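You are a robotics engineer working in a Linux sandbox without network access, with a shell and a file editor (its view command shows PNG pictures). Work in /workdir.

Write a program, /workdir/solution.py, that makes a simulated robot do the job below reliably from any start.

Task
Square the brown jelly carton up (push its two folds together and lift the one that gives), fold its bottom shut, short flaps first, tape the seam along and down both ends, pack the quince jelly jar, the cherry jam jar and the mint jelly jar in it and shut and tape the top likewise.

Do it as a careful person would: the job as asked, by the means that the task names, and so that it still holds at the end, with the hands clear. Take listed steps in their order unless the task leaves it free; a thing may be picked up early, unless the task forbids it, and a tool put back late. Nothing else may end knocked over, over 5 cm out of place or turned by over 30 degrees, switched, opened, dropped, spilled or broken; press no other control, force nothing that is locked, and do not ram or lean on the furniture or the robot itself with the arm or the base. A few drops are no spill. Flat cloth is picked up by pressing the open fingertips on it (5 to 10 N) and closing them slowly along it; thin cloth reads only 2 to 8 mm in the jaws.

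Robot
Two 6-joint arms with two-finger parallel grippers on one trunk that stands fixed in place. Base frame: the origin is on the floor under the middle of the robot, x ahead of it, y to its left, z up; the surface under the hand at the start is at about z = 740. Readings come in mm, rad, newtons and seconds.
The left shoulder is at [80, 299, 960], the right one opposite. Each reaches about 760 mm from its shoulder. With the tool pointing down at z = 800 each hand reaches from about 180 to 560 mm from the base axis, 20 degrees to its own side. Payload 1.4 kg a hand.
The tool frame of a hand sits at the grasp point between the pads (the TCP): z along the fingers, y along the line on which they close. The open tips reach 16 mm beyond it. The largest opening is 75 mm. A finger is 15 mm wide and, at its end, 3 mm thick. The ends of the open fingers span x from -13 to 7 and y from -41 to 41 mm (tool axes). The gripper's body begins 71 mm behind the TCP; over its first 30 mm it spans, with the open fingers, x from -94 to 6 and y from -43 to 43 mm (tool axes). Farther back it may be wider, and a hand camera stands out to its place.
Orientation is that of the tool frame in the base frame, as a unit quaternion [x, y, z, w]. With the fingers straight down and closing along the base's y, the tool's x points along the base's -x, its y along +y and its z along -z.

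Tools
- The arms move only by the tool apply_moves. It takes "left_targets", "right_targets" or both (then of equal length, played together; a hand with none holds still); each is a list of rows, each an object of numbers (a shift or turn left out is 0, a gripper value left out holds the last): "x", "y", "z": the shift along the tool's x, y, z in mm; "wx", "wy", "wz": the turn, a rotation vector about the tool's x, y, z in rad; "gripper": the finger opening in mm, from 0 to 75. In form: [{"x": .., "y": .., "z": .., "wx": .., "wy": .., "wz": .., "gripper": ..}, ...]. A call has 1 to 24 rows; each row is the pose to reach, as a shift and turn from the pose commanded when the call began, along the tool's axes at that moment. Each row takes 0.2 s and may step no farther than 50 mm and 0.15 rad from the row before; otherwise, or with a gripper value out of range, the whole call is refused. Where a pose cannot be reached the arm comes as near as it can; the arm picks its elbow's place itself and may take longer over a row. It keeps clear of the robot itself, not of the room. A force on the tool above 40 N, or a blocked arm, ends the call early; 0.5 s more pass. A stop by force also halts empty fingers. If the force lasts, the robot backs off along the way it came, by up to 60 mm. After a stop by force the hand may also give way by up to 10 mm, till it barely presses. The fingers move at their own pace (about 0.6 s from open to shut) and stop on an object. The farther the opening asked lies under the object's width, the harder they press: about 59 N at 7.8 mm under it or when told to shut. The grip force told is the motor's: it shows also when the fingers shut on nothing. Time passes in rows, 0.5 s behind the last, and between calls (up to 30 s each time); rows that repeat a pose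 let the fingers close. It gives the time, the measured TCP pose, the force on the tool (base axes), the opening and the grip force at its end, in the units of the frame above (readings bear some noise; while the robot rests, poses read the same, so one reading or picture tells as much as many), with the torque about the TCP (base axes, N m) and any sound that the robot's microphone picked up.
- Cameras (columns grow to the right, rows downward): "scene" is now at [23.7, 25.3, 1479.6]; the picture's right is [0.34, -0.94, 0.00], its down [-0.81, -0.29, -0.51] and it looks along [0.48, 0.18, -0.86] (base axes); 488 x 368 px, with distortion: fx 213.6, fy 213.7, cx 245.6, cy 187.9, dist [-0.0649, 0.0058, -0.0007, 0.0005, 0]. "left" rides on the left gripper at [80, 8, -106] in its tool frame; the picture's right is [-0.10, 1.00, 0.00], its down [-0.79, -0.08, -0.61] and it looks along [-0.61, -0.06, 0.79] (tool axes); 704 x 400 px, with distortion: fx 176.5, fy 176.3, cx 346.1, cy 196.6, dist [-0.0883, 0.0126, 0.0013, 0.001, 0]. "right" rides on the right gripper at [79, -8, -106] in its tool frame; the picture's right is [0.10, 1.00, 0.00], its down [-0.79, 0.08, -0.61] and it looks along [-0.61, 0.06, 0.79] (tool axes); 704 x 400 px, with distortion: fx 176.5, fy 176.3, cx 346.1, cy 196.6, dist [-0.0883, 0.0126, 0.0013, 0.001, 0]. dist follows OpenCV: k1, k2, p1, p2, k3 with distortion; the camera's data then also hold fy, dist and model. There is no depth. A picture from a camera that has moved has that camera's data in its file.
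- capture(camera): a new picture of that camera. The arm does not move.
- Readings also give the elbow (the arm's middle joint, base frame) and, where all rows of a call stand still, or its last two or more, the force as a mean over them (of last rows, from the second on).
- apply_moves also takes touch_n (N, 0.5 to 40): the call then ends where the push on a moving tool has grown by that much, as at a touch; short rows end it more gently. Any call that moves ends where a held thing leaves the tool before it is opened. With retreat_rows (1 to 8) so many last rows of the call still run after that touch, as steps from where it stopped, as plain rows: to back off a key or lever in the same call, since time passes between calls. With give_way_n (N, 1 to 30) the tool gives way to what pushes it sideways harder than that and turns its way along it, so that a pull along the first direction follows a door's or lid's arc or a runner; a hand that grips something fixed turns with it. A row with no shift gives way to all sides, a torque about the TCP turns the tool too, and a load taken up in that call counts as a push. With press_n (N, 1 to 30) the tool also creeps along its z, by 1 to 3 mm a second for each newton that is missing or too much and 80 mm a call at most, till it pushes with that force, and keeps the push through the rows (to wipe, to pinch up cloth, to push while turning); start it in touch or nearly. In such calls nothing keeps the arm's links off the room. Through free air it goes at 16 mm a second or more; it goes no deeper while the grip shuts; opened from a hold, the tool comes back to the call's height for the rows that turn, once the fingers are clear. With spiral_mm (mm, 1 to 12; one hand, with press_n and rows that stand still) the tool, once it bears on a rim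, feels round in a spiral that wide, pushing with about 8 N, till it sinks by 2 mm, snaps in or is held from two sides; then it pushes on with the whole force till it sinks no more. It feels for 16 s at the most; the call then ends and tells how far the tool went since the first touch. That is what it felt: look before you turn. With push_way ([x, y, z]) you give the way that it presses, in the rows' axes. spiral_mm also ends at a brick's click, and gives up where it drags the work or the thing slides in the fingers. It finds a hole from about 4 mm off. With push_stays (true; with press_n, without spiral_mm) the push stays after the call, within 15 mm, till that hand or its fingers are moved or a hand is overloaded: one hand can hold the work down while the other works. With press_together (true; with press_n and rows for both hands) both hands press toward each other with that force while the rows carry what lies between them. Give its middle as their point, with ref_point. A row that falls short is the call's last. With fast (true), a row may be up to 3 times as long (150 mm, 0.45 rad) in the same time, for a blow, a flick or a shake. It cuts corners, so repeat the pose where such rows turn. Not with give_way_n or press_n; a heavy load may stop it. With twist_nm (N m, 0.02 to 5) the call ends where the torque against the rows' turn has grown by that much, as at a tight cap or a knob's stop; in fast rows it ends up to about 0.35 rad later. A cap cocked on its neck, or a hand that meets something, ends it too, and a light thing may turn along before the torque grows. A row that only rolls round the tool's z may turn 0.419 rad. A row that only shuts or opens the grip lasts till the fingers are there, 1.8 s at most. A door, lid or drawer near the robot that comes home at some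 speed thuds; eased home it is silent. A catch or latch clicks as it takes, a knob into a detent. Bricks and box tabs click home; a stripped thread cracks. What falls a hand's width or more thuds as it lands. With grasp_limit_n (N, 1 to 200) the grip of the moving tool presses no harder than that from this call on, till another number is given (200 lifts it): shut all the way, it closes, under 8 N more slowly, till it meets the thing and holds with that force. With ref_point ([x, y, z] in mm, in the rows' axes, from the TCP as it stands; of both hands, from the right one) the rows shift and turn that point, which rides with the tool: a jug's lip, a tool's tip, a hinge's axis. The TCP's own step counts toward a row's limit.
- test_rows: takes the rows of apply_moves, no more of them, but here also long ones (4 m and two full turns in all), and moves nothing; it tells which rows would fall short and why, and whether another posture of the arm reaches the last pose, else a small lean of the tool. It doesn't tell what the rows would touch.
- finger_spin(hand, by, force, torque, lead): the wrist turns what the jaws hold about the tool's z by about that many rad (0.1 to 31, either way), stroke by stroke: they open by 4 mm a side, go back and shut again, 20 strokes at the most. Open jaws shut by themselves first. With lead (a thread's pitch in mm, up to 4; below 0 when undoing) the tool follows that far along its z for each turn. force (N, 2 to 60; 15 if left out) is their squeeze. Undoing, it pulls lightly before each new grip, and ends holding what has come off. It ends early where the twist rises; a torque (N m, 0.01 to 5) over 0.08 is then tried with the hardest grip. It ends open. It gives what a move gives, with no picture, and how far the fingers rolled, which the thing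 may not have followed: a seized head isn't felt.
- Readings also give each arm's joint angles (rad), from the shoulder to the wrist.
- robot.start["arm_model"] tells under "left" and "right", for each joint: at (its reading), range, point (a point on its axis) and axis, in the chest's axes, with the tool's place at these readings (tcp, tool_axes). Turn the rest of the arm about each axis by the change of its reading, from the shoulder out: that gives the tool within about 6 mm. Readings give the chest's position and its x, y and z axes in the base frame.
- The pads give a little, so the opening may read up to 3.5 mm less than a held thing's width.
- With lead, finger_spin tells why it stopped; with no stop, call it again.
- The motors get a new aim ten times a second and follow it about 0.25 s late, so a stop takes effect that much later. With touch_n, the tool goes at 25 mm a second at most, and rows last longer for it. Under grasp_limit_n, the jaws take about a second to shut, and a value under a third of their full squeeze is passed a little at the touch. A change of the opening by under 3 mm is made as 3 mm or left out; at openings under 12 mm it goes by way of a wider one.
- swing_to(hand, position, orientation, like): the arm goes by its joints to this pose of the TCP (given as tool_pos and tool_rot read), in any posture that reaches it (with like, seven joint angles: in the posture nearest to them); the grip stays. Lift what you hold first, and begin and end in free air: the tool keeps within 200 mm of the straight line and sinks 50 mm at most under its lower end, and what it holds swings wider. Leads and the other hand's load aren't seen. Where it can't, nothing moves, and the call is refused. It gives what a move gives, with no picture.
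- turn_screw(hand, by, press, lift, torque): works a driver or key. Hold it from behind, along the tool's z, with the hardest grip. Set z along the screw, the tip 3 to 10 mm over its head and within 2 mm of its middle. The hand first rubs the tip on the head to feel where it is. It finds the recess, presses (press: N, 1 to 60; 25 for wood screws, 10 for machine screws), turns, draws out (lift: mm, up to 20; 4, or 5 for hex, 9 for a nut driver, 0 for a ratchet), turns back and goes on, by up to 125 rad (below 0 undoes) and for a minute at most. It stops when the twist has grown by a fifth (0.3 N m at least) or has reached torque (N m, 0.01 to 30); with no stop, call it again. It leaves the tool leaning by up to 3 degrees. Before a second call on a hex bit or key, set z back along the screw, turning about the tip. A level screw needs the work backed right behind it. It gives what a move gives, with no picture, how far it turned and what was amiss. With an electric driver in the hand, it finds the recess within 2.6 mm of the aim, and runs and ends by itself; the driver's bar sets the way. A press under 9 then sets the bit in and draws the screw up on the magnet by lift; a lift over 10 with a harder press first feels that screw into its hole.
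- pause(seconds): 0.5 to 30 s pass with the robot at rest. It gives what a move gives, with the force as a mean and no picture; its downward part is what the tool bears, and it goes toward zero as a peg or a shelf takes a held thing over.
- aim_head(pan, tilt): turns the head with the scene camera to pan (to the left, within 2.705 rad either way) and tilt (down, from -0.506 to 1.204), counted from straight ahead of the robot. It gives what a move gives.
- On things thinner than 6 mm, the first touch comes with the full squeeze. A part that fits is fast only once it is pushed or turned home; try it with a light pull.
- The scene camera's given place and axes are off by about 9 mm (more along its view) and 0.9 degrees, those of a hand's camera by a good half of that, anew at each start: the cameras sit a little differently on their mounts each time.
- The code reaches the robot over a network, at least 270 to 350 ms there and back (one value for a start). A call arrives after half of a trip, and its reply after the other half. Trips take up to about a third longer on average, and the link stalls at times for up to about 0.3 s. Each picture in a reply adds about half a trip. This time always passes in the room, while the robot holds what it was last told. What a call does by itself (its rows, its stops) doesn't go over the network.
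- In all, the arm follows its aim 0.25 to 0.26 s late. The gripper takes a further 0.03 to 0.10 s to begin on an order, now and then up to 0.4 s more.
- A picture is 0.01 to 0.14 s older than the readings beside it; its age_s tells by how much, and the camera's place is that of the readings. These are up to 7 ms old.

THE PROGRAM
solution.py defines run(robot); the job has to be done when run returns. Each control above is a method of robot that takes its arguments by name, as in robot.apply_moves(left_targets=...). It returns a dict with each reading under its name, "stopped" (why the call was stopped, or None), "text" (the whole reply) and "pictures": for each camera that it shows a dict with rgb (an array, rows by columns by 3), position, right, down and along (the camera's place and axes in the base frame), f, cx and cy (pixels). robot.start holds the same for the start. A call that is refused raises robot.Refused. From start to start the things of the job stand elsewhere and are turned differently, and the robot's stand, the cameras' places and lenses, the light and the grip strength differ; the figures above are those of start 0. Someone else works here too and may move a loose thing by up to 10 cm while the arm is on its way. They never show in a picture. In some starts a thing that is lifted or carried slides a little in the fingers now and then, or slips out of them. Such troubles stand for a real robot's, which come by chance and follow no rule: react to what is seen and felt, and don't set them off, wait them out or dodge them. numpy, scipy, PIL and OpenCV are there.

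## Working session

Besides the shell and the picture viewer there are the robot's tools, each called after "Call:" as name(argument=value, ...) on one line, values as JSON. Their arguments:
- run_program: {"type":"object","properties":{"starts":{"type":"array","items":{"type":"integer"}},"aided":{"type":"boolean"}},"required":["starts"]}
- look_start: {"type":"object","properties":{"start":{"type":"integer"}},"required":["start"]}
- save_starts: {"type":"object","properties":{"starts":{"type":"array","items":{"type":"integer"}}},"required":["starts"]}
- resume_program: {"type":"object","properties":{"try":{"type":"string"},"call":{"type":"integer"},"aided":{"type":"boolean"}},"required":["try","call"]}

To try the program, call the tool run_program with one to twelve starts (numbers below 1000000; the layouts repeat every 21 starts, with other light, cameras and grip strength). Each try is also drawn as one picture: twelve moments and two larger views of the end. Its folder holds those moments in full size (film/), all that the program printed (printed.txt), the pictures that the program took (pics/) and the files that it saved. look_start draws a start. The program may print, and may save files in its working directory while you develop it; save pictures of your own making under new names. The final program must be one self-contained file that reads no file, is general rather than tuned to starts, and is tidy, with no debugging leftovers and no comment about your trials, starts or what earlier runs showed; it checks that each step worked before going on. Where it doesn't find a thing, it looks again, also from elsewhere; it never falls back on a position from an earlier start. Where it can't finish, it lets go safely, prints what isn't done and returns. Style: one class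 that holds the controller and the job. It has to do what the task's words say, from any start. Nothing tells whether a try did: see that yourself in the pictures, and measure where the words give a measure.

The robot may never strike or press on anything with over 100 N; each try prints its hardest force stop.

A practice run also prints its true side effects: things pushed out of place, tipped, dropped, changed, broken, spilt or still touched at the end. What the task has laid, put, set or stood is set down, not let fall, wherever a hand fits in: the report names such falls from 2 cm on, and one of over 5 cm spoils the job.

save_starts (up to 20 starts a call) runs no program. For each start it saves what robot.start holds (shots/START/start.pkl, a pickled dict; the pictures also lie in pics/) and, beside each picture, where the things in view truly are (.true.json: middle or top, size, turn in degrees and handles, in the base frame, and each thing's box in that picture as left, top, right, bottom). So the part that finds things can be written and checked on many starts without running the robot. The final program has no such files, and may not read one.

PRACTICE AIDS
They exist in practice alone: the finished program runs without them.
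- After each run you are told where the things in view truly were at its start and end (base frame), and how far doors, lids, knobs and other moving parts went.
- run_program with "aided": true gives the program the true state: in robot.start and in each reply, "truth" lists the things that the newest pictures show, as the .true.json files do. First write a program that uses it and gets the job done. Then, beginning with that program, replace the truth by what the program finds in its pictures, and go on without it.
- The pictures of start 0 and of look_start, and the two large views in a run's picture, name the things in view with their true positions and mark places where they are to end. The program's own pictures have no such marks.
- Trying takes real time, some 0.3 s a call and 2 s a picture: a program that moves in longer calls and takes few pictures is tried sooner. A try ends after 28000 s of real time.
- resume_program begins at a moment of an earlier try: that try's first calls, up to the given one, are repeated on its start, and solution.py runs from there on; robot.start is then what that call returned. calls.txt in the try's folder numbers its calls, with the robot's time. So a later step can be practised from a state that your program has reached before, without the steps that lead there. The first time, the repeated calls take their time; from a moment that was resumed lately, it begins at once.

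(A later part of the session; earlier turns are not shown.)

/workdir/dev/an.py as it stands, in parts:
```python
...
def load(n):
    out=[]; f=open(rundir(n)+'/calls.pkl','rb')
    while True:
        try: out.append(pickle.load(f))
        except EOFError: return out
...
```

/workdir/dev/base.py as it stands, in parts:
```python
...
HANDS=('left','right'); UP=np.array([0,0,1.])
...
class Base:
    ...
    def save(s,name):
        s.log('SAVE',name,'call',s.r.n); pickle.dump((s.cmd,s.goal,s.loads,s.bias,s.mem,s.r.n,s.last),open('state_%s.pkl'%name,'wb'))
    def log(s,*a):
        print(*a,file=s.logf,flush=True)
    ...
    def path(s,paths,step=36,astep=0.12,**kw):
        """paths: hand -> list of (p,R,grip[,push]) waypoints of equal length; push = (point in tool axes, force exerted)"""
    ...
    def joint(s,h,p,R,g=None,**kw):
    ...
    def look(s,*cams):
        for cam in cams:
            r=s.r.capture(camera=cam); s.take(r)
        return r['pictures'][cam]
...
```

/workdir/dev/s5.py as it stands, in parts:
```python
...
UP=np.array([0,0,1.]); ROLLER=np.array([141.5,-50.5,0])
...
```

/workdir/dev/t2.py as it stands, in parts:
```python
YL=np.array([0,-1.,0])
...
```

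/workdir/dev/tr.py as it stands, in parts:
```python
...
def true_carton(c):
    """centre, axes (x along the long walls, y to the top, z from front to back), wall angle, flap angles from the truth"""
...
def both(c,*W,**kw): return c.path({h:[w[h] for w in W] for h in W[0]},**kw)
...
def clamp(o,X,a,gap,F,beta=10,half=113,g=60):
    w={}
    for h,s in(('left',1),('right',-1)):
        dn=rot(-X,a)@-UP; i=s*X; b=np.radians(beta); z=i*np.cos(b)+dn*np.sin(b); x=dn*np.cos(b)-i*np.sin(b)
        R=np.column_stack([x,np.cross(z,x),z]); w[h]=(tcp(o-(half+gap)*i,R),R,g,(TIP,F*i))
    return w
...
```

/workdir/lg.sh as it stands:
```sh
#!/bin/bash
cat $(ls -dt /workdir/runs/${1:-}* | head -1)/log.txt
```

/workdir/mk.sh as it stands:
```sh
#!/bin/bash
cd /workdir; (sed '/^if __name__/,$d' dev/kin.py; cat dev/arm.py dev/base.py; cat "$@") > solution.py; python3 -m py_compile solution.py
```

Call:
resume_program(try="047_start6", call=193, aided=true)

```text
start 6: the program crashed; ended at 412 s after 26 calls; force stops 2, the hardest at 45 N; side effects: jelly carton back bottom is still touched; picture: runs/048_start6/film.png
truly, at the start (base frame, mm): quince jelly jar middle [517.0, 249.0, 776.0], turned 7.0 degrees; brown jelly carton inside top [435.0, 36.0, 818.0], turned -104.0 degrees; cherry jam jar middle [635.0, -6.0, 776.0], turned -33.0 degrees; mint jelly jar middle [336.0, -267.0, 776.0], turned -78.0 degrees; brown jelly carton back bottom flap middle [356.0, -99.0, 751.0], turned to 0.0 degrees (shut 90.0, open 0.0); brown jelly carton left bottom flap middle [404.0, 80.0, 748.0], turned to 0.0 degrees (shut 90.0, open 0.0); brown jelly carton back wall middle [442.0, -121.0, 751.0], turned to 178.0 degrees (shut 90.0, open 0.0); brown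 jelly carton front bottom flap middle [392.0, 46.0, 742.0], turned to 0.0 degrees (shut 90.0, open 0.0); brown jelly carton left wall middle [487.0, 59.0, 748.0], turned to 2.0 degrees (shut 90.0, open 0.0); brown jelly carton back top flap middle [528.0, -142.0, 751.0], turned to 0.0 degrees (shut 90.0, open 0.0); brown jelly carton left top flap middle [569.0, 38.0, 748.0], turned to 0.0 degrees (shut 90.0, open 0.0); blue tape gun middle [539.0, -406.0, 769.0], turned 10.0 degrees
truly, at the end (base frame, mm): brown jelly carton middle [412.0, -70.0, 866.0], turned 2.0 degrees; quince jelly jar middle [300.0, 559.0, 776.0], turned 7.0 degrees; brown jelly carton inside top [409.0, 7.0, 911.0], turned 2.0 degrees; mint jelly jar middle [273.0, -598.0, 776.0], turned -79.0 degrees; brown jelly carton back bottom flap middle [414.0, 46.0, 917.0], turned to 90.3 degrees (shut 90.0, open 0.0); brown jelly carton front top flap middle [412.0, -69.0, 778.0], turned to 1.0 degrees (shut 90.0, open 0.0); brown jelly carton left bottom flap middle [339.0, 2.0, 913.0], turned to 90.6 degrees (shut 90.0, open 0.0); brown jelly carton back wall middle [412.0, 84.0, 866.0], turned to 92.6 degrees (shut 90.0, open 0.0); brown jelly carton front bottom flap middle [411.0, -32.0, 917.0], turned to 90.1 degrees (shut 90.0, open 0.0); brown jelly carton left top flap middle [301.0, 2.0, 782.0], turned to -0.0 degrees (shut 90.0, open 0.0); brown jelly carton left wall middle [301.0, 2.0, 866.0], turned to 87.4 degrees (shut 90.0, open 0.0); brown jelly carton back top flap middle [412.0, 84.0, 778.0], turned to -0.8 degrees (shut 90.0, open 0.0); blue tape gun middle [397.0, -444.0, 769.0], turned 80.0 degrees
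truly, parts that move: brown jelly carton back bottom flap turns from 90 (shut) to 0 (open) degrees: 0 at the start, 0 to 90.4 on the way, 90.3 at the end; brown jelly carton left bottom flap turns from 90 (shut) to 0 (open) degrees: 0 at the start, 0 to 91.5 on the way, 90.6 at the end; brown jelly carton back wall turns from 90 (shut) to 0 (open) degrees: 178 at the start, 92.5 to 178 on the way, 92.6 at the end; brown jelly carton front bottom flap turns from 90 (shut) to 0 (open) degrees: 0 at the start, 0 to 90.4 on the way, 90.1 at the end; brown jelly carton left wall turns from 90 (shut) to 0 (open) degrees: 2 at the start, 2 to 87.5 on the way, 87.4 at the end; brown jelly carton back top flap turns from 90 (shut) to 0 (open) degrees: 0 at the start, -3.8 to 1.5 on the way, -0.8 at the end; brown jelly carton left top flap turns from 90 (shut) to 0 (open) degrees: 0 at the start, 0 to 0 on the way, -0 at the end; brown jelly carton right bottom flap turns from 90 (shut) to 0 (open) degrees: 92.2 at the start, 91.5 to 92.2 on the way, 91.5 at the end
Traceback (most recent call last):
  File "solution.py", line 423, in run
    o,C,t=flip(c,o)
          ~~~~^^^^^
  File "solution.py", line 412, in flip
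    c.path({h:[(c.goal[h][0]+[0,s*40,110],c.goal[h][1],None)] for h,s in(('left',1),('right',-1))})
    ~~~~~~^^^^^^^^^^^^^^^^^^^^^^^^^^^^^^^^^^^^^^^^^^^^^^^^^^^^^^^^^^^^^^^^^^^^^^^^^^^^^^^^^^^^^^^^^
  File "solution.py", line 140, in path
    if m<-0.1: raise RuntimeError('limit')
               ^^^^^^^^^^^^^^^^^^^^^^^^^^^
RuntimeError: limit
```

```bash
cd /workdir; ./lg.sh; ./v.py L 2 1.3 '*scene'
```

```text
  CARTON [434.   2. 866.] X [ 0.9  -0.44  0.  ] Y [ 0. -0. -1.] open 87.5 bb=90 bt=0 fb=90 ft=1 lb=91 lt=-0 rb=92 rt=-0
#194 r [ 407 -492  864] err [1 3 2] [ 0 -1  0] F [-5  6 -5] [0 1 0] g 21.7
#195 r [ 407 -492  779] err [2 0 5] [ 0 -1  0] F [-4  4 -2] [0 0 1] g 21.7
#196 r [ 407 -492  764] err [-1 -5  2] [-1  0  0] F [-4  4  2] [-1 -1  1] g 21.7
#197 r [ 407 -492  764] err [ 0 -3  3] [-1  0  0] F [-1  2  2] [ 0 -1  1] g 59.8
#198 r [ 407 -492  874] err [-2 -1 -4] [0 1 0] F [-2  1 -1] [ 0  0 -2] g 59.8
#199 r [ 379 -350  980] err [ 0  0 -2] [0 0 0] F [-2  0 -2] [ 0  0 -1] g 59.8
SAVE gundown call 199
#200 l [434 156 913] err [ 1 -1 -1] [0 0 0] F [-2  0  1] [ 0 -1  0] g 74.9
#201 r [ 434 -156  913] err [ 2 -2  1] [0 0 0] F [ 2 -1  1] [ 0 -1  0] g 74.9
#202 l [434 146 873] err [2 0 2] [0 0 0] F [-1  1  2] [1 0 0] g 74.9
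#202 r [ 434 -146  873] err [ 3 -3  1] [0 0 0] F [ 2 -2  1] [ 0 -1  1] g 74.9
#203 l [434  96 873] err [ 1 -2 -1] [-1  0  0] F [ 1  3 -2] [0 2 0] g 74.9
#203 r [434 -96 873] err [ 0  1 -2] [1 0 0] F [ 7 -4 -1] [-1 -2  0] g 74.9
#204 l [434 121 873] err [ 1  0 -2] [0 0 0] F [-2  0  0] [0 0 0] g 74.9
#204 r [ 434 -121  873] err [ 1 -1  0] [0 0 0] F [-3  2  0] [0 0 0] g 74.9
  CARTON [433.  -1. 866.] X [ 1. -0.  0.] Y [ 0. -0. -1.] open 87.5 bb=90 bt=0 fb=90 ft=1 lb=91 lt=-0 rb=92 rt=-0
#205 l [427 126 870] err [2 0 0] [0 0 0] F [0 0 3] [0 0 0] g 59.8
#205 r [ 427 -126  870] err [ 4 -2  1] [0 0 0] F [-2  0  4] [-1 -1  0] g 59.8
#206 l [427  96 870] err [-1  1 -2] [0 0 0] F [-2  1  1] [-1  1  1] g 59.8
#206 r [427 -96 870] err [0 0 0] [0 0 0] F [ 0 -2  3] [-1 -1  1] g 59.8
#207 l [427  96 870] err [-1 -2 -1] [ 0  0 -1] F [ 0  7 -1] [-1  8  0] g 59.8
#207 r [427 -96 870] err [-1  4  1] [0 0 1] F [ 0 -6 -2] [ 0 -8  0] g 59.8
  CARTON [433.   0. 867.] X [ 1. -0. -0.] Y [-0.  0. -1.] open 87.5 bb=90 bt=0 fb=90 ft=0 lb=91 lt=-0 rb=92 rt=-0
#209 l [404  96 874] err [  4 -24  67] [-13   0   2] F [-5  4 12] [ 2  5 10] g 59.1
#209 r [404 -96 874] err [ 5 25 66] [12  0 -2] F [-2 -4 14] [ 1 -5 10] g 58.8
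  CARTON [400.   3. 866.] X [ 1. -0.  0.] Y [ 0. -0. -1.] open 87.5 bb=90 bt=1 fb=90 ft=0 lb=91 lt=-0 rb=92 rt=-0
#210 l [404  96 857] err [  5 -26  82] [-15   2   3] F [-4  8 17] [ 1  7 14] g 58.4
#210 r [404 -96 857] err [ 6 26 82] [14  3 -4] F [-3 -8 19] [-1 -8 14] g 58.4
  CARTON [400.   4. 866.] X [ 1. -0.  0.] Y [ 0. -0. -1.] open 87.5 bb=90 bt=2 fb=90 ft=-0 lb=91 lt=-0 rb=92 rt=-0
#211 l [404 126 859] err [  6 -45  79] [-16  -1   3] F [-3 -8 15] [  1 -11  13] g 59.1
#211 r [ 404 -126  859] err [ 7 48 78] [15 -1 -3] F [-3  7 15] [-2 12 13] g 58.8
  CARTON [400.   3. 866.] X [ 1. -0.  0.] Y [ 0. -0. -1.] open 87.5 bb=90 bt=1 fb=90 ft=0 lb=91 lt=-0 rb=92 rt=-0
SAVE half call 212
#213 l [394 126 857] err [  9 -25  89] [ -6 -23  -9] F [-3  1 14] [-7  0 13] g 58.4
#213 r [ 394 -126  857] err [ 2  1 -1] [0 0 0] F [ 0 -2  3] [ 1  1 -1] g 59.8
#214 l [394  96 857] err [ 18 -15  89] [ -6 -22  -4] F [-6  4 14] [-7  4 13] g 58.8
#214 r [394 -96 857] err [ 2 -3 -1] [ 0  0 -1] F [-1 -2  2] [-1 -2  1] g 59.8
#215 l [394  96 857] err [ 18 -17  90] [ -6 -22  -5] F [-1  9 10] [-5 10 12] g 58.8
#215 r [394 -96 857] err [1 0 0] [ 0 -1  0] F [ -1 -10   2] [ -1 -10   1] g 59.8
  CARTON [450.  -3. 866.] X [1.   0.01 0.  ] Y [ 0. -0. -1.] open 87.5 bb=90 bt=-3 fb=90 ft=1 lb=91 lt=-0
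#217 l [349  96 813] err [ 24 -36 121] [-23  -6   1] F [-10   7  33] [ 5  4 18] g 57.7
#217 r [349 -96 813] err [4 9 9] [ 3 -1  0] F [ 3 -8  1] [ 1 -4  0] g 59.8
  CARTON [403.  10. 866.] X [1.   0.06 0.  ] Y [ 0.  0. -1.] open 87.4 bb=90 bt=-2 fb=90 ft=7 lb=91 lt=-0
#218 l [349  96 796] err [ 22 -34 148] [-24  -6   1] F [-2  1  1] [ 4  8 21] g 57.0
#218 r [349 -96 796] err [ 3  6 16] [ 2 -1  0] F [2 1 0] [ 1 -7  2] g 59.8
   !! stopped in row 4 (left hand): the force on the tool passed its limit at 41 N (the readings are from after the stop); the commanded pose is now the measured one ['stopped in row 4 (left hand): the force on the tool passed its limit at 41 N (the readings are from after the stop); the commanded pose is now the measured one']
  CARTON [405.   9. 866.] X [1.   0.05 0.  ] Y [ 0. -0. -1.] open 87.4 bb=90 bt=-2 fb=90 ft=1 lb=91 lt=-0
LIMIT left [369.  65. 932.] [ 0.24  0.63  1.69  1.02  0.06 -1.36] -0.01
#219 l [349 126 798] err [ 26 -69 143] [-25  -8   0] F [-7  0  3] [-12  -8  23] g 58.4
#219 r [ 349 -126  798] err [ 2 32  6] [ 1 -1  0] F [1 0 0] [-14   5   1] g 59.8
   !! stopped in row 13 (left hand): the force on the tool passed its limit at 45 N (the readings are from after the stop); the commanded pose is now the measured one ['stopped in row 13 (left hand): the force on the tool passed its limit at 45 N (the readings are from after the stop); the commanded pose is now the measured one']
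  CARTON [408.   8. 866.] X [1.   0.05 0.  ] Y [ 0. -0. -1.] open 87.4 bb=90 bt=-1 fb=90 ft=1 lb=91 lt=-0
LIMIT left [375.  67. 968.] [ 0.22  0.97  1.36  2.71  0.07 -3.11] -1.18
/workdir/runs/048_start6 1 (478, 634, 3)
```

View /workdir/tmp/m.png

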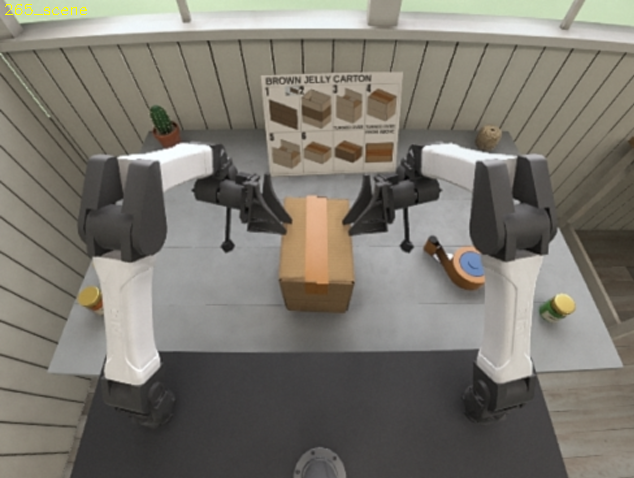

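```bash
cd /workdir; cat > tmp/a.py <<'EOF'
import sys; sys.path.insert(0,'/workdir/dev'); from an import *
C=load('048')
for i,(n,k,r) in enumerate(C[13:18]):
    print(i+13+193,n,len(k.get('left_targets',[])),r['clock'],r['left_tool_pos'],r['left_ft_force'],[(t['name'][-12:],t['centre'],t.get('tilt')) for t in r['truth'] if t['name'] in('brown jelly carton','brown jelly carton inside')])
    print(r['text'][-200:])
EOF
python3 tmp/a.py; ls runs/048_start6/film; cat runs/024_start6/log.txt | head -20
```

```text
00_226s.png
01_238s.png
02_252s.png
03_266s.png
04_280s.png
05_296s.png
06_330s.png
07_348s.png
08_367s.png
09_388s.png
10_393s.png
11_412s.png
  CARTON [411.  50. 818.] X [ 0.01 -1.   -0.  ] Y [1.   0.01 0.  ] open 88.9 bb=0 bt=0 fb=0 ft=0 lb=0 lt=-0 rb=-0 rt=-0
  CARTON [402.  -8. 818.] X [ 0.02 -1.    0.  ] Y [1.   0.02 0.  ] open 82.3 bb=0 bt=0 fb=0 ft=1 lb=0 lt=-0 rb=-0 rt=-0
SAVE centred call 78
LIMIT right [ 403. -167.  820.] [-0.1   0.64  2.35 -0.04  0.08 -2.26] -0.22
  CARTON [401.  -9. 818.] X [ 0.03 -1.   -0.  ] Y [1.   0.03 0.  ] open 88.8 bb=0 bt=0 fb=0 ft=1 lb=0 lt=-0 rb=-0 rt=-0
  CARTON [387.  -2. 904.] X [-0. -1. -0.] Y [-0.01  0.   -1.  ] open 89.3 bb=0 bt=0 fb=0 ft=1 lb=0 lt=-0 rb=-0 rt=-0
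  CARTON [388.  -2. 867.] X [ 0. -1. -0.] Y [-0.01 -0.   -1.  ] open 89.6 bb=0 bt=0 fb=0 ft=1 lb=0 lt=-0 rb=-0 rt=-0
LIMIT right [ 392. -159.  868.] [-0.06  0.91  1.55  1.55  0.18 -1.73] -0.03
  CARTON [388.  -2. 866.] X [ 0. -1. -0.] Y [-0.  0. -1.] open 89.5 bb=0 bt=0 fb=0 ft=1 lb=0 lt=-0 rb=-0 rt=-0
SAVE stood call 88
#90 l [388  82 966] err [ 5 11 -3] [2 0 2] F [-3  6  2] [0 5 2] g 19.6
#90 r [388 -86 966] err [  2 -11  -3] [-2  0 -1] F [ 0 -5  1] [ 0 -5  2] g 20.3
  CARTON [388.  -2. 866.] X [ 0. -1. -0.] Y [-0.  0. -1.] open 89.4 bb=0 bt=0 fb=0 ft=1 lb=38 lt=-0 rb=37 rt=-0
#91 l [388  61 927] err [5 9 3] [ 1 -1  1] F [0 3 4] [0 4 5] g 19.6
#91 r [388 -65 927] err [  2 -10   4] [-1  0 -1] F [ 1 -3  6] [-1 -5  6] g 20.3
  CARTON [388.  -2. 866.] X [ 0. -1. -0.] Y [-0.  0. -1.] open 89.4 bb=0 bt=0 fb=0 ft=1 lb=91 lt=-0 rb=89 rt=-0
#92 l [388 109 980] err [ 2  1 -5] [0 0 0] F [ 4 -1  0] [ 1 -1 -1] g 19.6
#92 r [ 388 -113  980] err [ 0  0 -3] [0 1 0] F [-4  0 -2] [ 0  1 -1] g 20.3
  CARTON [388.  -2. 866.] X [ 0. -1. -0.] Y [-0.  0. -1.] open 89.4 bb=0 bt=0 fb=0 ft=1 lb=46 lt=-0 rb=44 rt=-0
#94 l [388  64 904] err [ 2 -2  3] [-2  0  0] F [ 1 -1  4] [ 0 -2  4] g 19.6Traceback (most recent call last):
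  File "/workdir/tmp/a.py", line 4, in <module>
    print(i+13+193,n,len(k.get('left_targets',[])),r['clock'],r['left_tool_pos'],r['left_ft_force'],[(t['name'][-12:],t['centre'],t.get('tilt')) for t in r['truth'] if t['name'] in('brown jelly carton','brown jelly carton inside')])
                                                                                                                      ~^^^^^^^^^^
KeyError: 'centre'
```

View /workdir/runs/048_start6/film.png

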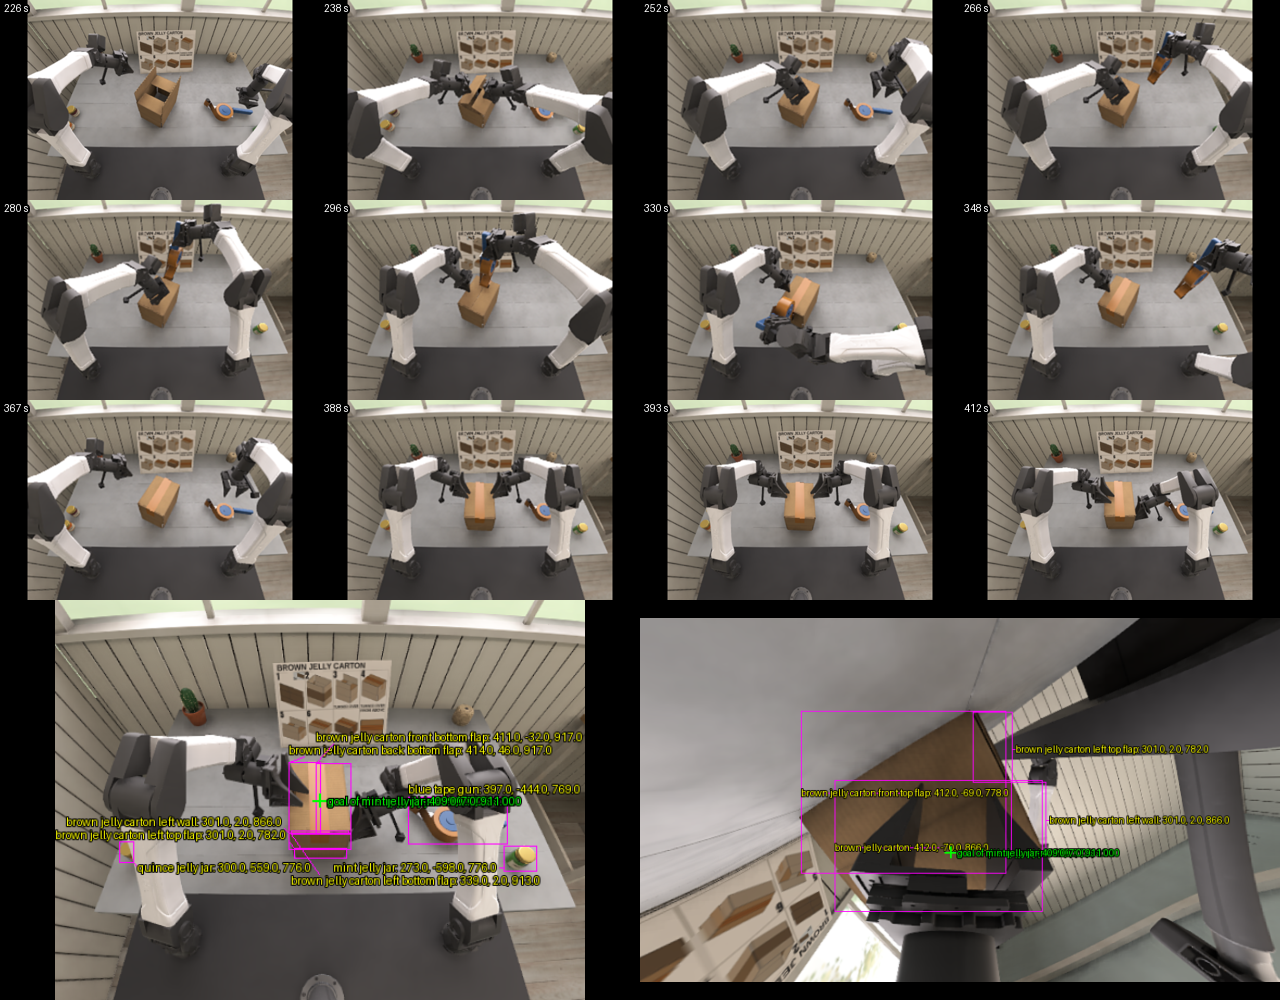

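```bash
cd /workdir; cat > tmp/a.py <<'EOF'
import sys; sys.path.insert(0,'/workdir/dev'); from an import *
C=load('048')
for i,(n,k,r) in enumerate(C[13:17]):
    print(i+13+193,n,len(k.get('left_targets',[])),r['clock'],r['left_tool_pos'],r['left_ft_force'],r['left_finger_force'],r['left_grip_width'],[(t['name'][-12:],t.get('centre'),t.get('tilt')) for t in r['truth'] if t['name'] in('brown jelly carton','brown jelly carton left wall')])
print(C[15][1]['left_targets'][-1])
EOF
python3 tmp/a.py; grep -n "CARTON\|LIMIT" runs/02[0-3]*/log.txt | cut -c1-140 | head -40
```

```text
206 apply_moves 3 381.1 [433.8, 90.7, 869.7] [-1.8, 0.8, 0.8] 0.2 59.8 [('jelly carton', [429.0, -77.0, 866.0], 90), ('on left wall', [321.0, 0.0, 866.0], None)]
207 apply_moves 2 382.4 [433.1, 87.6, 871.4] [-0.5, 7.3, -0.6] 0.0 59.8 [('jelly carton', [430.0, -76.0, 866.0], 90), ('on left wall', [321.0, 1.0, 867.0], None)]
208 apply_moves 24 388.2 [410.5, 63.9, 937.4] [-0.8, 2.4, 8.7] 0.1 59.5 [('jelly carton', [397.0, -73.0, 866.0], 90), ('on left wall', [288.0, 4.0, 866.0], None)]
209 apply_moves 2 389.5 [410.7, 64.3, 935.2] [-5.0, 4.5, 12.4] 0.0 59.1 [('jelly carton', [397.0, -73.0, 866.0], 90), ('on left wall', [288.0, 4.0, 866.0], None)]
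{'x': -19.08433033564715, 'y': 14.94486029401135, 'z': -11.894715270765904, 'wx': 0.6318774067824083, 'wy': -0.07704935041003094, 'wz': -1.4427094991532021, 'gripper': 60.0}
runs/020_start6/log.txt:1:  CARTON [408.  50. 818.] X [-0.01 -1.    0.  ] Y [ 1.   -0.01  0.  ] open 82.7 bb=0 bt=0 fb=0 lb=0 lt=-0 rb=-0 rt
runs/020_start6/log.txt:2:LIMIT left [405. 207. 882.] [-0.14  0.29  2.45 -0.03  0.29 -2.09] -0.03
runs/020_start6/log.txt:3:LIMIT left [405. 207. 852.] [-0.14  0.41  2.47 -0.17  0.28 -2.09] -0.03
runs/020_start6/log.txt:4:LIMIT left [405. 207. 822.] [-0.14  0.54  2.48 -0.31  0.28 -2.09] -0.03
runs/020_start6/log.txt:5:  CARTON [411.  50. 819.] X [ 0.02 -1.   -0.  ] Y [1.   0.02 0.  ] open 88.2 bb=0 bt=0 fb=0 lb=0 lt=-0 rb=-0 rt=-0
runs/020_start6/log.txt:6:  CARTON [386.  22. 868.] X [ 0.32 -0.84  0.44] Y [ 0.94  0.33 -0.07] open 50.4 bb=0 bt=0 fb=0 lb=0 lt=-0 rb=2 rt=
runs/020_start6/log.txt:7:  CARTON [373.  51. 831.] X [ 0.26 -0.94  0.24] Y [ 0.96  0.25 -0.08] open 35.2 bb=0 bt=0 fb=0 lb=0 lt=-2 rb=1 rt=
runs/020_start6/log.txt:8:  CARTON [370.  92. 794.] X [ 0.32 -0.95 -0.01] Y [0.95 0.32 0.  ] open 41.5 bb=0 bt=0 fb=1 lb=0 lt=-1 rb=1 rt=-0
runs/022_start6/log.txt:1:  CARTON [408.  50. 818.] X [-0.01 -1.    0.  ] Y [ 1.   -0.01  0.  ] open 82.7 bb=0 bt=0 fb=0 lb=0 lt=-0 rb=-0 rt
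runs/022_start6/log.txt:2:LIMIT left [405. 207. 882.] [-0.14  0.29  2.45 -0.03  0.29 -2.09] -0.03
runs/022_start6/log.txt:3:LIMIT left [405. 207. 852.] [-0.14  0.41  2.47 -0.17  0.28 -2.09] -0.03
runs/022_start6/log.txt:4:LIMIT left [405. 207. 822.] [-0.14  0.54  2.48 -0.31  0.28 -2.09] -0.03
runs/022_start6/log.txt:6:  CARTON [411.  50. 819.] X [ 0.01 -1.   -0.  ] Y [1.   0.01 0.  ] open 88.9 bb=0 bt=0 fb=0 lb=0 lt=-0 rb=-0 rt=-0
runs/022_start6/log.txt:9:  CARTON [410.  50. 852.] X [ 0.02 -1.   -0.  ] Y [ 1.    0.02 -0.02] open 88.8 bb=0 bt=0 fb=0 lb=0 lt=-0 rb=-0 rt
runs/022_start6/log.txt:12:  CARTON [402.  -1. 897.] X [ 0.02 -1.    0.  ] Y [ 1.    0.02 -0.03] open 88.2 bb=0 bt=0 fb=0 lb=0 lt=-0 rb=-0 r
runs/022_start6/log.txt:15:  CARTON [402.  -1. 897.] X [ 0.02 -1.   -0.  ] Y [ 1.    0.02 -0.03] open 88.3 bb=0 bt=0 fb=0 lb=0 lt=-0 rb=-0 r
runs/022_start6/log.txt:18:  CARTON [402.  -2. 897.] X [ 0.03 -1.    0.01] Y [ 0.99  0.03 -0.11] open 87.5 bb=0 bt=0 fb=0 lb=0 lt=-0 rb=-0 r
runs/022_start6/log.txt:21:  CARTON [402.  -2. 897.] X [ 0.02 -1.    0.  ] Y [ 0.98  0.02 -0.19] open 87.6 bb=0 bt=0 fb=0 lb=0 lt=-0 rb=-0 r
runs/022_start6/log.txt:24:  CARTON [406.  -2. 902.] X [ 0.08 -1.    0.05] Y [ 0.96  0.06 -0.28] open 82.7 bb=0 bt=0 fb=0 lb=0 lt=-0 rb=-0 r
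runs/022_start6/log.txt:27:  CARTON [403.  -0. 894.] X [ 0.17 -0.95  0.26] Y [ 0.93  0.07 -0.36] open 67.2 bb=0 bt=0 fb=0 lb=0 lt=-0 rb=-0 r
runs/022_start6/log.txt:30:  CARTON [396.   7. 877.] X [ 0.21 -0.92  0.33] Y [ 0.97  0.14 -0.21] open 58.3 bb=0 bt=0 fb=0 lb=0 lt=-0 rb=-0 r
runs/022_start6/log.txt:33:  CARTON [395.  12. 876.] X [ 0.23 -0.92  0.32] Y [ 0.96  0.16 -0.23] open 53.8 bb=0 bt=0 fb=0 lb=0 lt=-0 rb=-0 r
runs/023_start6/log.txt:1:  CARTON [411.  50. 819.] X [ 0.01 -1.   -0.  ] Y [1.   0.01 0.  ] open 88.9 bb=0 bt=0 fb=0 lb=0 lt=-0 rb=-0 rt=-0
runs/023_start6/log.txt:2:  CARTON [402.  -1. 824.] X [ 0.03 -1.   -0.02] Y [ 1.    0.03 -0.02] open 89.0 bb=0 bt=0 fb=0 lb=0 lt=-0 rb=-0 rt
runs/023_start6/log.txt:5:  CARTON [402.  -2. 824.] X [ 0.03 -1.   -0.02] Y [ 1.    0.03 -0.02] open 88.9 bb=0 bt=0 fb=0 lb=0 lt=-0 rb=-0 rt
runs/023_start6/log.txt:8:  CARTON [404.  -8. 818.] X [ 0.03 -1.    0.  ] Y [1.   0.03 0.  ] open 82.7 bb=0 bt=0 fb=0 lb=0 lt=-0 rb=-0 rt=-0
runs/023_start6/log.txt:12:  CARTON [403.  -1. 818.] X [ 0.03 -1.    0.  ] Y [1.   0.03 0.  ] open 82.2 bb=0 bt=0 fb=0 lb=0 lt=-0 rb=-0 rt=-
runs/023_start6/log.txt:15:  CARTON [403.  -0. 818.] X [ 0.04 -1.    0.  ] Y [1.   0.04 0.  ] open 82.5 bb=0 bt=0 fb=0 lb=0 lt=-0 rb=-0 rt=-
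runs/023_start6/log.txt:18:  CARTON [403.  -0. 818.] X [ 0.04 -1.    0.  ] Y [1.   0.04 0.  ] open 82.6 bb=0 bt=0 fb=0 lb=0 lt=-0 rb=-0 rt=-
runs/023_start6/log.txt:21:  CARTON [403.  -0. 818.] X [ 0.04 -1.    0.  ] Y [1.   0.04 0.  ] open 83.3 bb=0 bt=0 fb=0 lb=0 lt=-0 rb=-0 rt=-
runs/023_start6/log.txt:24:  CARTON [402.  -0. 818.] X [ 0.04 -1.    0.  ] Y [1.   0.04 0.  ] open 83.2 bb=0 bt=0 fb=0 lb=0 lt=-0 rb=-0 rt=-
runs/023_start6/log.txt:27:  CARTON [402.  -2. 818.] X [ 0.04 -1.    0.  ] Y [1.   0.04 0.  ] open 82.1 bb=0 bt=0 fb=0 ft=1 lb=0 lt=-0 rb=-0
runs/023_start6/log.txt:31:  CARTON [403.   0. 818.] X [ 0.04 -1.   -0.  ] Y [1.   0.04 0.  ] open 81.9 bb=0 bt=0 fb=0 ft=1 lb=0 lt=-0 rb=-0
runs/023_start6/log.txt:34:  CARTON [403.   0. 818.] X [ 0.04 -1.   -0.  ] Y [ 1.    0.04 -0.  ] open 81.7 bb=0 bt=0 fb=0 ft=1 lb=0 lt=-0 rb
runs/023_start6/log.txt:37:  CARTON [405.  -2. 827.] X [ 0.06 -0.99  0.09] Y [ 1.    0.06 -0.  ] open 74.4 bb=0 bt=0 fb=0 ft=1 lb=0 lt=-0 rb
runs/023_start6/log.txt:40:  CARTON [406.  -4. 840.] X [ 0.08 -0.97  0.22] Y [1.   0.08 0.01] open 59.9 bb=0 bt=0 fb=0 ft=1 lb=0 lt=-0 rb=-0
runs/023_start6/log.txt:43:  CARTON [413.   4. 813.] X [ 0.13 -0.99 -0.  ] Y [ 0.99  0.13 -0.  ] open 68.7 bb=0 bt=0 fb=0 ft=1 lb=0 lt=-0 rb
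```

```bash
cd /workdir; cat > dev/e29.py <<'EOF'
def run(robot):
    c=Base(robot,6,('048','gundown')); c.quiet=True
    o=np.array([434,0,866.])
    K=lambda gap,F,up=0:clamp(o+up*UP,YL,0,gap,F,27,82,75)
    for h in HANDS: c.joint(h,*K(60,0,40)[h][:3])
    both(c,K(50,0)); both(c,K(0,0),K(0,3),step=10); both(c,K(0,0),K(25,0),step=15); c.save('aligned')
    at=lambda x,z,a,gap,F:clamp(np.array([x,0,z]),YL,a,gap,F,27,82,60)
    a0=-55;F=8
    both(c,at(433,866,a0,30,0)); both(c,at(433,866,a0,0,0),step=12); both(c,at(433,866,a0,0,F)); c.save('clamped'); c.quiet=False
    for z,a in((876,0),(900,0),(925,0),(925,15),(925,30),(925,45),(925,60),(925,75),(925,90)):
        both(c,at(433,z,a0+a,0,F),step=15); o,C,t=true_carton(c)
        if o[2]<z-25: break
    c.look('left','scene')
EOF
./mk.sh dev/tr.py dev/t2.py dev/e29.py
```

```text
(no output)
```

Call:
resume_program(try="048_start6", call=199, aided=true)

```text
start 6: the program ran to its end; ended at 389 s after 14 calls; force stops 0; side effects: jelly carton is still touched; jelly carton back is still touched; picture: runs/049_start6/film.png
truly, at the start (base frame, mm): quince jelly jar middle [517.0, 249.0, 776.0], turned 7.0 degrees; brown jelly carton inside top [435.0, 36.0, 818.0], turned -104.0 degrees; cherry jam jar middle [635.0, -6.0, 776.0], turned -33.0 degrees; mint jelly jar middle [336.0, -267.0, 776.0], turned -78.0 degrees; brown jelly carton back bottom flap middle [356.0, -99.0, 751.0], turned to 0.0 degrees (shut 90.0, open 0.0); brown jelly carton left bottom flap middle [404.0, 80.0, 748.0], turned to 0.0 degrees (shut 90.0, open 0.0); brown jelly carton back wall middle [442.0, -121.0, 751.0], turned to 178.0 degrees (shut 90.0, open 0.0); brown jelly carton front bottom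 flap middle [392.0, 46.0, 742.0], turned to 0.0 degrees (shut 90.0, open 0.0); brown jelly carton left wall middle [487.0, 59.0, 748.0], turned to 2.0 degrees (shut 90.0, open 0.0); brown jelly carton back top flap middle [528.0, -142.0, 751.0], turned to 0.0 degrees (shut 90.0, open 0.0); brown jelly carton left top flap middle [569.0, 38.0, 748.0], turned to 0.0 degrees (shut 90.0, open 0.0); blue tape gun middle [539.0, -406.0, 769.0], turned 10.0 degrees
truly, at the end (base frame, mm): brown jelly carton middle [420.0, -77.0, 866.0], turned 2.0 degrees; quince jelly jar middle [300.0, 559.0, 776.0], turned 7.0 degrees; brown jelly carton inside top [418.0, -1.0, 911.0], turned 2.0 degrees; cherry jam jar middle [397.0, 558.0, 776.0], turned 8.0 degrees; mint jelly jar middle [273.0, -598.0, 776.0], turned -79.0 degrees; brown jelly carton back bottom flap middle [423.0, 38.0, 917.0], turned to 90.3 degrees (shut 90.0, open 0.0); brown jelly carton front bottom flap middle [419.0, -39.0, 917.0], turned to 90.2 degrees (shut 90.0, open 0.0); brown jelly carton back wall middle [422.0, 76.0, 866.0], turned to 92.5 degrees (shut 90.0, open 0.0); brown jelly carton left bottom flap middle [347.0, -4.0, 913.0], turned to 90.7 degrees (shut 90.0, open 0.0); brown jelly carton back top flap middle [422.0, 76.0, 778.0], turned to 1.2 degrees (shut 90.0, open 0.0); brown jelly carton front top flap middle [420.0, -77.0, 778.0], turned to 1.0 degrees (shut 90.0, open 0.0); brown jelly carton right wall middle [533.0, 3.0, 866.0], turned to 87.5 degrees (shut 90.0, open 0.0); brown jelly carton left wall middle [309.0, -4.0, 866.0], turned to 87.5 degrees (shut 90.0, open 0.0); brown jelly carton right top flap middle [533.0, 3.0, 782.0], turned to -0.0 degrees (shut 90.0,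 open 0.0); brown jelly carton left top flap middle [309.0, -4.0, 782.0], turned to -0.0 degrees (shut 90.0, open 0.0); blue tape gun middle [397.0, -444.0, 769.0], turned 80.0 degrees
truly, parts that move: brown jelly carton back bottom flap turns from 90 (shut) to 0 (open) degrees: 0 at the start, 0 to 90.4 on the way, 90.3 at the end; brown jelly carton left bottom flap turns from 90 (shut) to 0 (open) degrees: 0 at the start, 0 to 91.4 on the way, 90.7 at the end; brown jelly carton back wall turns from 90 (shut) to 0 (open) degrees: 178 at the start, 92.5 to 178 on the way, 92.5 at the end; brown jelly carton front bottom flap turns from 90 (shut) to 0 (open) degrees: 0 at the start, 0 to 90.2 on the way, 90.2 at the end; brown jelly carton left wall turns from 90 (shut) to 0 (open) degrees: 2 at the start, 2 to 87.5 on the way, 87.5 at the end; brown jelly carton back top flap turns from 90 (shut) to 0 (open) degrees: 0 at the start, 0 to 1.2 on the way, 1.2 at the end; brown jelly carton left top flap turns from 90 (shut) to 0 (open) degrees: 0 at the start, 0 to 0 on the way, -0 at the end; brown jelly carton right bottom flap turns from 90 (shut) to 0 (open) degrees: 92.2 at the start, 91.4 to 92.2 on the way, 91.4 at the end
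```

```bash
cd /workdir; ./lg.sh | cut -c1-110
```

```text
SAVE aligned call 204
SAVE clamped call 207
#208 l [427  96 880] err [-3 -3 -3] [ 0  1 -1] F [ 0  7 -5] [0 8 0] g 59.8
#208 r [427 -96 880] err [-2  3 -4] [0 1 1] F [ 2 -6 -5] [ 0 -7 -1] g 59.8
  CARTON [431.  -0. 873.] X [ 1.    0.01 -0.01] Y [-0.01  0.01 -1.  ] open 87.5 bb=90 bt=0 fb=90 ft=1 lb=91 lt
#209 l [427  96 904] err [-4 -3 -5] [ 0  1 -1] F [-3  6 -3] [-1  8 -1] g 59.8
#209 r [427 -96 904] err [-4  3 -4] [0 1 1] F [-1 -8 -5] [-1 -8 -1] g 59.8
  CARTON [429.  -1. 897.] X [ 1.    0.   -0.01] Y [-0.01  0.01 -1.  ] open 87.5 bb=90 bt=0 fb=90 ft=1 lb=91 lt
#210 l [427  96 929] err [-3 -3 -5] [ 0  1 -1] F [ 1  6 -2] [ 0  7 -1] g 59.8
#210 r [427 -96 929] err [-2  2 -5] [0 1 0] F [ 2 -5 -4] [ 0 -7 -2] g 59.8
  CARTON [431.  -1. 921.] X [ 1.    0.01 -0.02] Y [-0.02  0.01 -1.  ] open 87.5 bb=90 bt=0 fb=90 ft=1 lb=91 lt
#211 l [428  96 931] err [-4 -4 -3] [ 0  0 -1] F [-1  6 -1] [ 1  7 -1] g 59.8
#211 r [428 -96 931] err [ 0  3 -2] [0 0 1] F [ 0 -6 -3] [ 2 -6 -1] g 59.8
  CARTON [421.  -1. 866.] X [ 1.    0.03 -0.  ] Y [ 0. -0. -1.] open 87.5 bb=90 bt=1 fb=90 ft=1 lb=91 lt=-0 rb
```

```bash
cd /workdir; cat > dev/e29.py <<'EOF'
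def run(robot):
    c=Base(robot,6,('049','clamped')); c.quiet=True
    at=lambda x,z,a,gap,F:clamp(np.array([x,0,z]),YL,a,gap,F,27,82,60)
    a0=-55;F=8
    def ok(z,a,F):
        both(c,at(433,z,a0+a,0,F),step=15); o,C,t=true_carton(c); c.log(z,a,F,c.last['clock']); return o[2]>z-25
    ok(876,0,F); ok(925,0,F)
    for k in range(3): ok(925,0,F)
    for a in(3,6,9,12,15,20,30,45,60,75,90):
        if not ok(925,a,F): break
    c.look('left','scene')
    F=14
    both(c,at(433,925,a0,0,0),at(433,925,a0,30,0),at(421,866,a0,30,0)); both(c,at(421,866,a0,0,0),step=12); both(c,at(421,866,a0,0,F))
    ok(876,0,F); ok(925,0,F)
    for a in(15,30,45,60,75,90):
        if not ok(925,a,F): break
EOF
./mk.sh dev/tr.py dev/t2.py dev/e29.py
```

```text
(no output)
```

Call:
resume_program(try="049_start6", call=207, aided=true)

```text
start 6: the program ran to its end; ended at 401 s after 15 calls; force stops 0; side effects: jelly carton is still touched; jelly carton back is still touched; picture: runs/050_start6/film.png
truly, at the start (base frame, mm): quince jelly jar middle [517.0, 249.0, 776.0], turned 7.0 degrees; brown jelly carton inside top [435.0, 36.0, 818.0], turned -104.0 degrees; cherry jam jar middle [635.0, -6.0, 776.0], turned -33.0 degrees; mint jelly jar middle [336.0, -267.0, 776.0], turned -78.0 degrees; brown jelly carton back bottom flap middle [356.0, -99.0, 751.0], turned to 0.0 degrees (shut 90.0, open 0.0); brown jelly carton left bottom flap middle [404.0, 80.0, 748.0], turned to 0.0 degrees (shut 90.0, open 0.0); brown jelly carton back wall middle [442.0, -121.0, 751.0], turned to 178.0 degrees (shut 90.0, open 0.0); brown jelly carton front bottom flap middle [392.0, 46.0, 742.0], turned to 0.0 degrees (shut 90.0, open 0.0); brown jelly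 carton left wall middle [487.0, 59.0, 748.0], turned to 2.0 degrees (shut 90.0, open 0.0); brown jelly carton back top flap middle [528.0, -142.0, 751.0], turned to 0.0 degrees (shut 90.0, open 0.0); brown jelly carton left top flap middle [569.0, 38.0, 748.0], turned to 0.0 degrees (shut 90.0, open 0.0); blue tape gun middle [539.0, -406.0, 769.0], turned 10.0 degrees
truly, at the end (base frame, mm): brown jelly carton middle [399.0, -79.0, 866.0], turned 2.0 degrees; quince jelly jar middle [300.0, 559.0, 776.0], turned 7.0 degrees; brown jelly carton inside top [397.0, -3.0, 911.0], turned 2.0 degrees; cherry jam jar middle [397.0, 558.0, 776.0], turned 8.0 degrees; mint jelly jar middle [273.0, -598.0, 776.0], turned -79.0 degrees; brown jelly carton back bottom flap middle [402.0, 36.0, 917.0], turned to 90.2 degrees (shut 90.0, open 0.0); brown jelly carton front bottom flap middle [398.0, -41.0, 917.0], turned to 90.1 degrees (shut 90.0, open 0.0); brown jelly carton back wall middle [401.0, 74.0, 866.0], turned to 92.6 degrees (shut 90.0, open 0.0); brown jelly carton left bottom flap middle [326.0, -6.0, 913.0], turned to 90.5 degrees (shut 90.0, open 0.0); brown jelly carton right wall middle [512.0, 1.0, 866.0], turned to 87.4 degrees (shut 90.0, open 0.0); brown jelly carton back top flap middle [401.0, 74.0, 778.0], turned to 0.4 degrees (shut 90.0, open 0.0); brown jelly carton front top flap middle [399.0, -79.0, 778.0], turned to 1.3 degrees (shut 90.0, open 0.0); brown jelly carton left wall middle [288.0, -6.0, 866.0], turned to 87.4 degrees (shut 90.0, open 0.0); brown jelly carton right top flap middle [512.0, 0.0, 782.0], turned to -0.0 degrees (shut 90.0, open 0.0); brown jelly carton left top flap middle [288.0, -6.0, 782.0], turned to -0.0 degrees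 (shut 90.0, open 0.0); blue tape gun middle [397.0, -444.0, 769.0], turned 80.0 degrees
truly, parts that move: brown jelly carton back bottom flap turns from 90 (shut) to 0 (open) degrees: 0 at the start, 0 to 90.4 on the way, 90.2 at the end; brown jelly carton left bottom flap turns from 90 (shut) to 0 (open) degrees: 0 at the start, 0 to 91.4 on the way, 90.5 at the end; brown jelly carton back wall turns from 90 (shut) to 0 (open) degrees: 178 at the start, 92.5 to 178 on the way, 92.6 at the end; brown jelly carton front bottom flap turns from 90 (shut) to 0 (open) degrees: 0 at the start, 0 to 90.2 on the way, 90.1 at the end; brown jelly carton left wall turns from 90 (shut) to 0 (open) degrees: 2 at the start, 2 to 87.5 on the way, 87.4 at the end; brown jelly carton back top flap turns from 90 (shut) to 0 (open) degrees: 0 at the start, 0 to 0.5 on the way, 0.4 at the end; brown jelly carton left top flap turns from 90 (shut) to 0 (open) degrees: 0 at the start, 0 to 0 on the way, -0 at the end; brown jelly carton front top flap turns from 90 (shut) to 0 (open) degrees: 0.7 at the start, 0.6 to 1.3 on the way, 1.3 at the end
```

```bash
cd /workdir; ./lg.sh | cut -c1-80 | paste - -
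```

```text
  CARTON [430.  -0. 874.] X [ 1.    0.   -0.01] Y [-0.01  0.   -1.  ] open 87.5 	876 0 8 383.4
  CARTON [431.  -1. 922.] X [ 1.   -0.01 -0.01] Y [-0.01  0.   -1.  ] open 87.5 	925 0 8 385.1
  CARTON [431.  -1. 922.] X [ 1.   -0.01 -0.01] Y [-0.01  0.   -1.  ] open 87.5 	925 0 8 386.1
  CARTON [431.  -1. 922.] X [ 1.   -0.01 -0.01] Y [-0.01  0.   -1.  ] open 87.5 	925 0 8 387.2
  CARTON [431.  -1. 922.] X [ 1.   -0.01 -0.01] Y [-0.01  0.   -1.  ] open 87.5 	925 0 8 388.3
  CARTON [431.  -1. 923.] X [ 1.    0.01 -0.06] Y [-0.06  0.01 -1.  ] open 87.5 	925 3 8 389.6
  CARTON [415.  -2. 873.] X [ 1.    0.   -0.06] Y [-0.06  0.   -1.  ] open 87.5 	925 6 8 390.6
  CARTON [426.  -1. 871.] X [ 1.    0.02 -0.02] Y [-0.02  0.02 -1.  ] open 87.5 	876 0 14 397.4
  CARTON [426.  -1. 919.] X [ 1.    0.02 -0.02] Y [-0.02  0.03 -1.  ] open 87.5 	925 0 14 399.1
  CARTON [400.  -2. 866.] X [1.   0.03 0.  ] Y [ 0.  0. -1.] open 87.5 bb=90 bt=	925 15 14 400.6
```

```bash
cd /workdir; ./v.py 050 2 1.3 '*left' '*scene:120,80,380,280'; cat > tmp/a.py <<'EOF'
import sys; sys.path.insert(0,'/workdir/dev'); from an import *
C=load('050')
for i,(n,k,r) in enumerate(C):
    if n=='apply_moves': print(i,len(k['left_targets']),r['clock'],r['left_tool_pos'],r['right_tool_pos'],np.degrees(np.delete(r['left_joint angles'],2)).round(),r['left_ft_force'],r['right_ft_force'],r['left_moment'])
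EOF
python3 tmp/a.py
```

```text
/workdir/runs/050_start6 2 (520, 1830, 3)
1 1 383.4 [431.9, 87.0, 878.6] [417.0, -94.6, 884.8] [ 17.  22. 148. -56.  43. -80.] [-1.0, 7.0, -5.0] [2.0, -6.9, -4.3] [-0.17, -0.11, 0.15]
2 4 385.1 [433.2, 86.9, 925.8] [416.9, -95.5, 932.9] [ 17.  10. 145. -41.  43. -80.] [-0.6, 6.5, -3.1] [0.8, -6.3, -3.1] [-0.13, -0.06, 0.17]
3 1 386.1 [433.1, 86.8, 925.8] [416.9, -95.6, 932.8] [ 17.  10. 145. -41.  43. -80.] [0.1, 6.4, -2.1] [0.5, -7.2, -1.9] [-0.15, -0.04, 0.14]
4 1 387.2 [433.2, 86.8, 925.9] [417.0, -95.6, 932.9] [ 17.  10. 145. -41.  43. -80.] [0.3, 6.7, -0.7] [-0.2, -7.2, -1.6] [-0.14, -0.05, 0.15]
5 1 388.3 [433.2, 86.8, 925.9] [417.0, -95.6, 932.9] [ 17.  10. 145. -41.  43. -80.] [0.2, 6.9, -2.2] [-0.4, -7.1, -1.3] [-0.13, -0.07, 0.11]
6 1 389.6 [432.9, 86.4, 927.5] [418.7, -95.6, 932.8] [ 17.   9. 144. -37.  42. -79.] [-0.5, 7.6, -3.9] [2.0, -8.6, 0.6] [-0.15, -0.08, 0.09]
7 1 390.6 [433.3, 85.8, 927.7] [418.8, -95.8, 932.5] [ 17.   9. 142. -32.  41. -78.] [-0.5, 7.0, -2.4] [-0.5, -6.7, -1.5] [0.17, -0.03, -0.08]
10 5 393.5 [425.6, 119.8, 872.3] [411.1, -129.0, 880.2] [ 12.  22. 151. -57.  39. -84.] [0.9, 0.9, 3.7] [-0.5, -0.2, 3.4] [0.05, 0.08, -0.03]
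11 3 394.9 [423.2, 90.8, 870.3] [407.0, -99.3, 877.8] [ 18.  23. 151. -60.  44. -80.] [-1.1, 1.3, 1.5] [-0.1, -0.9, 0.2] [-0.02, -0.01, -0.02]
12 2 396.2 [421.8, 85.5, 874.4] [404.6, -93.7, 879.4] [ 18.  23. 150. -61.  43. -79.] [2.2, 12.6, -4.4] [-0.1, -13.9, 0.9] [-0.23, -0.11, 0.05]
13 2 397.4 [430.5, 84.7, 879.7] [415.4, -94.2, 883.1] [ 17.  22. 148. -56.  42. -80.] [-1.8, 12.9, -2.1] [0.6, -13.9, 1.1] [-0.21, -0.07, 0.15]
14 4 399.1 [431.4, 84.3, 928.2] [416.5, -95.1, 930.7] [ 17.  10. 145. -42.  42. -80.] [0.1, 12.9, -2.3] [0.2, -12.3, -3.1] [-0.2, 0.0, 0.11]
15 3 400.6 [430.5, 82.5, 928.8] [421.1, -94.5, 935.6] [ 17.   8. 136. -19.  39. -76.] [-0.2, 16.3, 3.0] [-0.6, -14.1, -0.8] [0.3, 0.03, -0.48]
```

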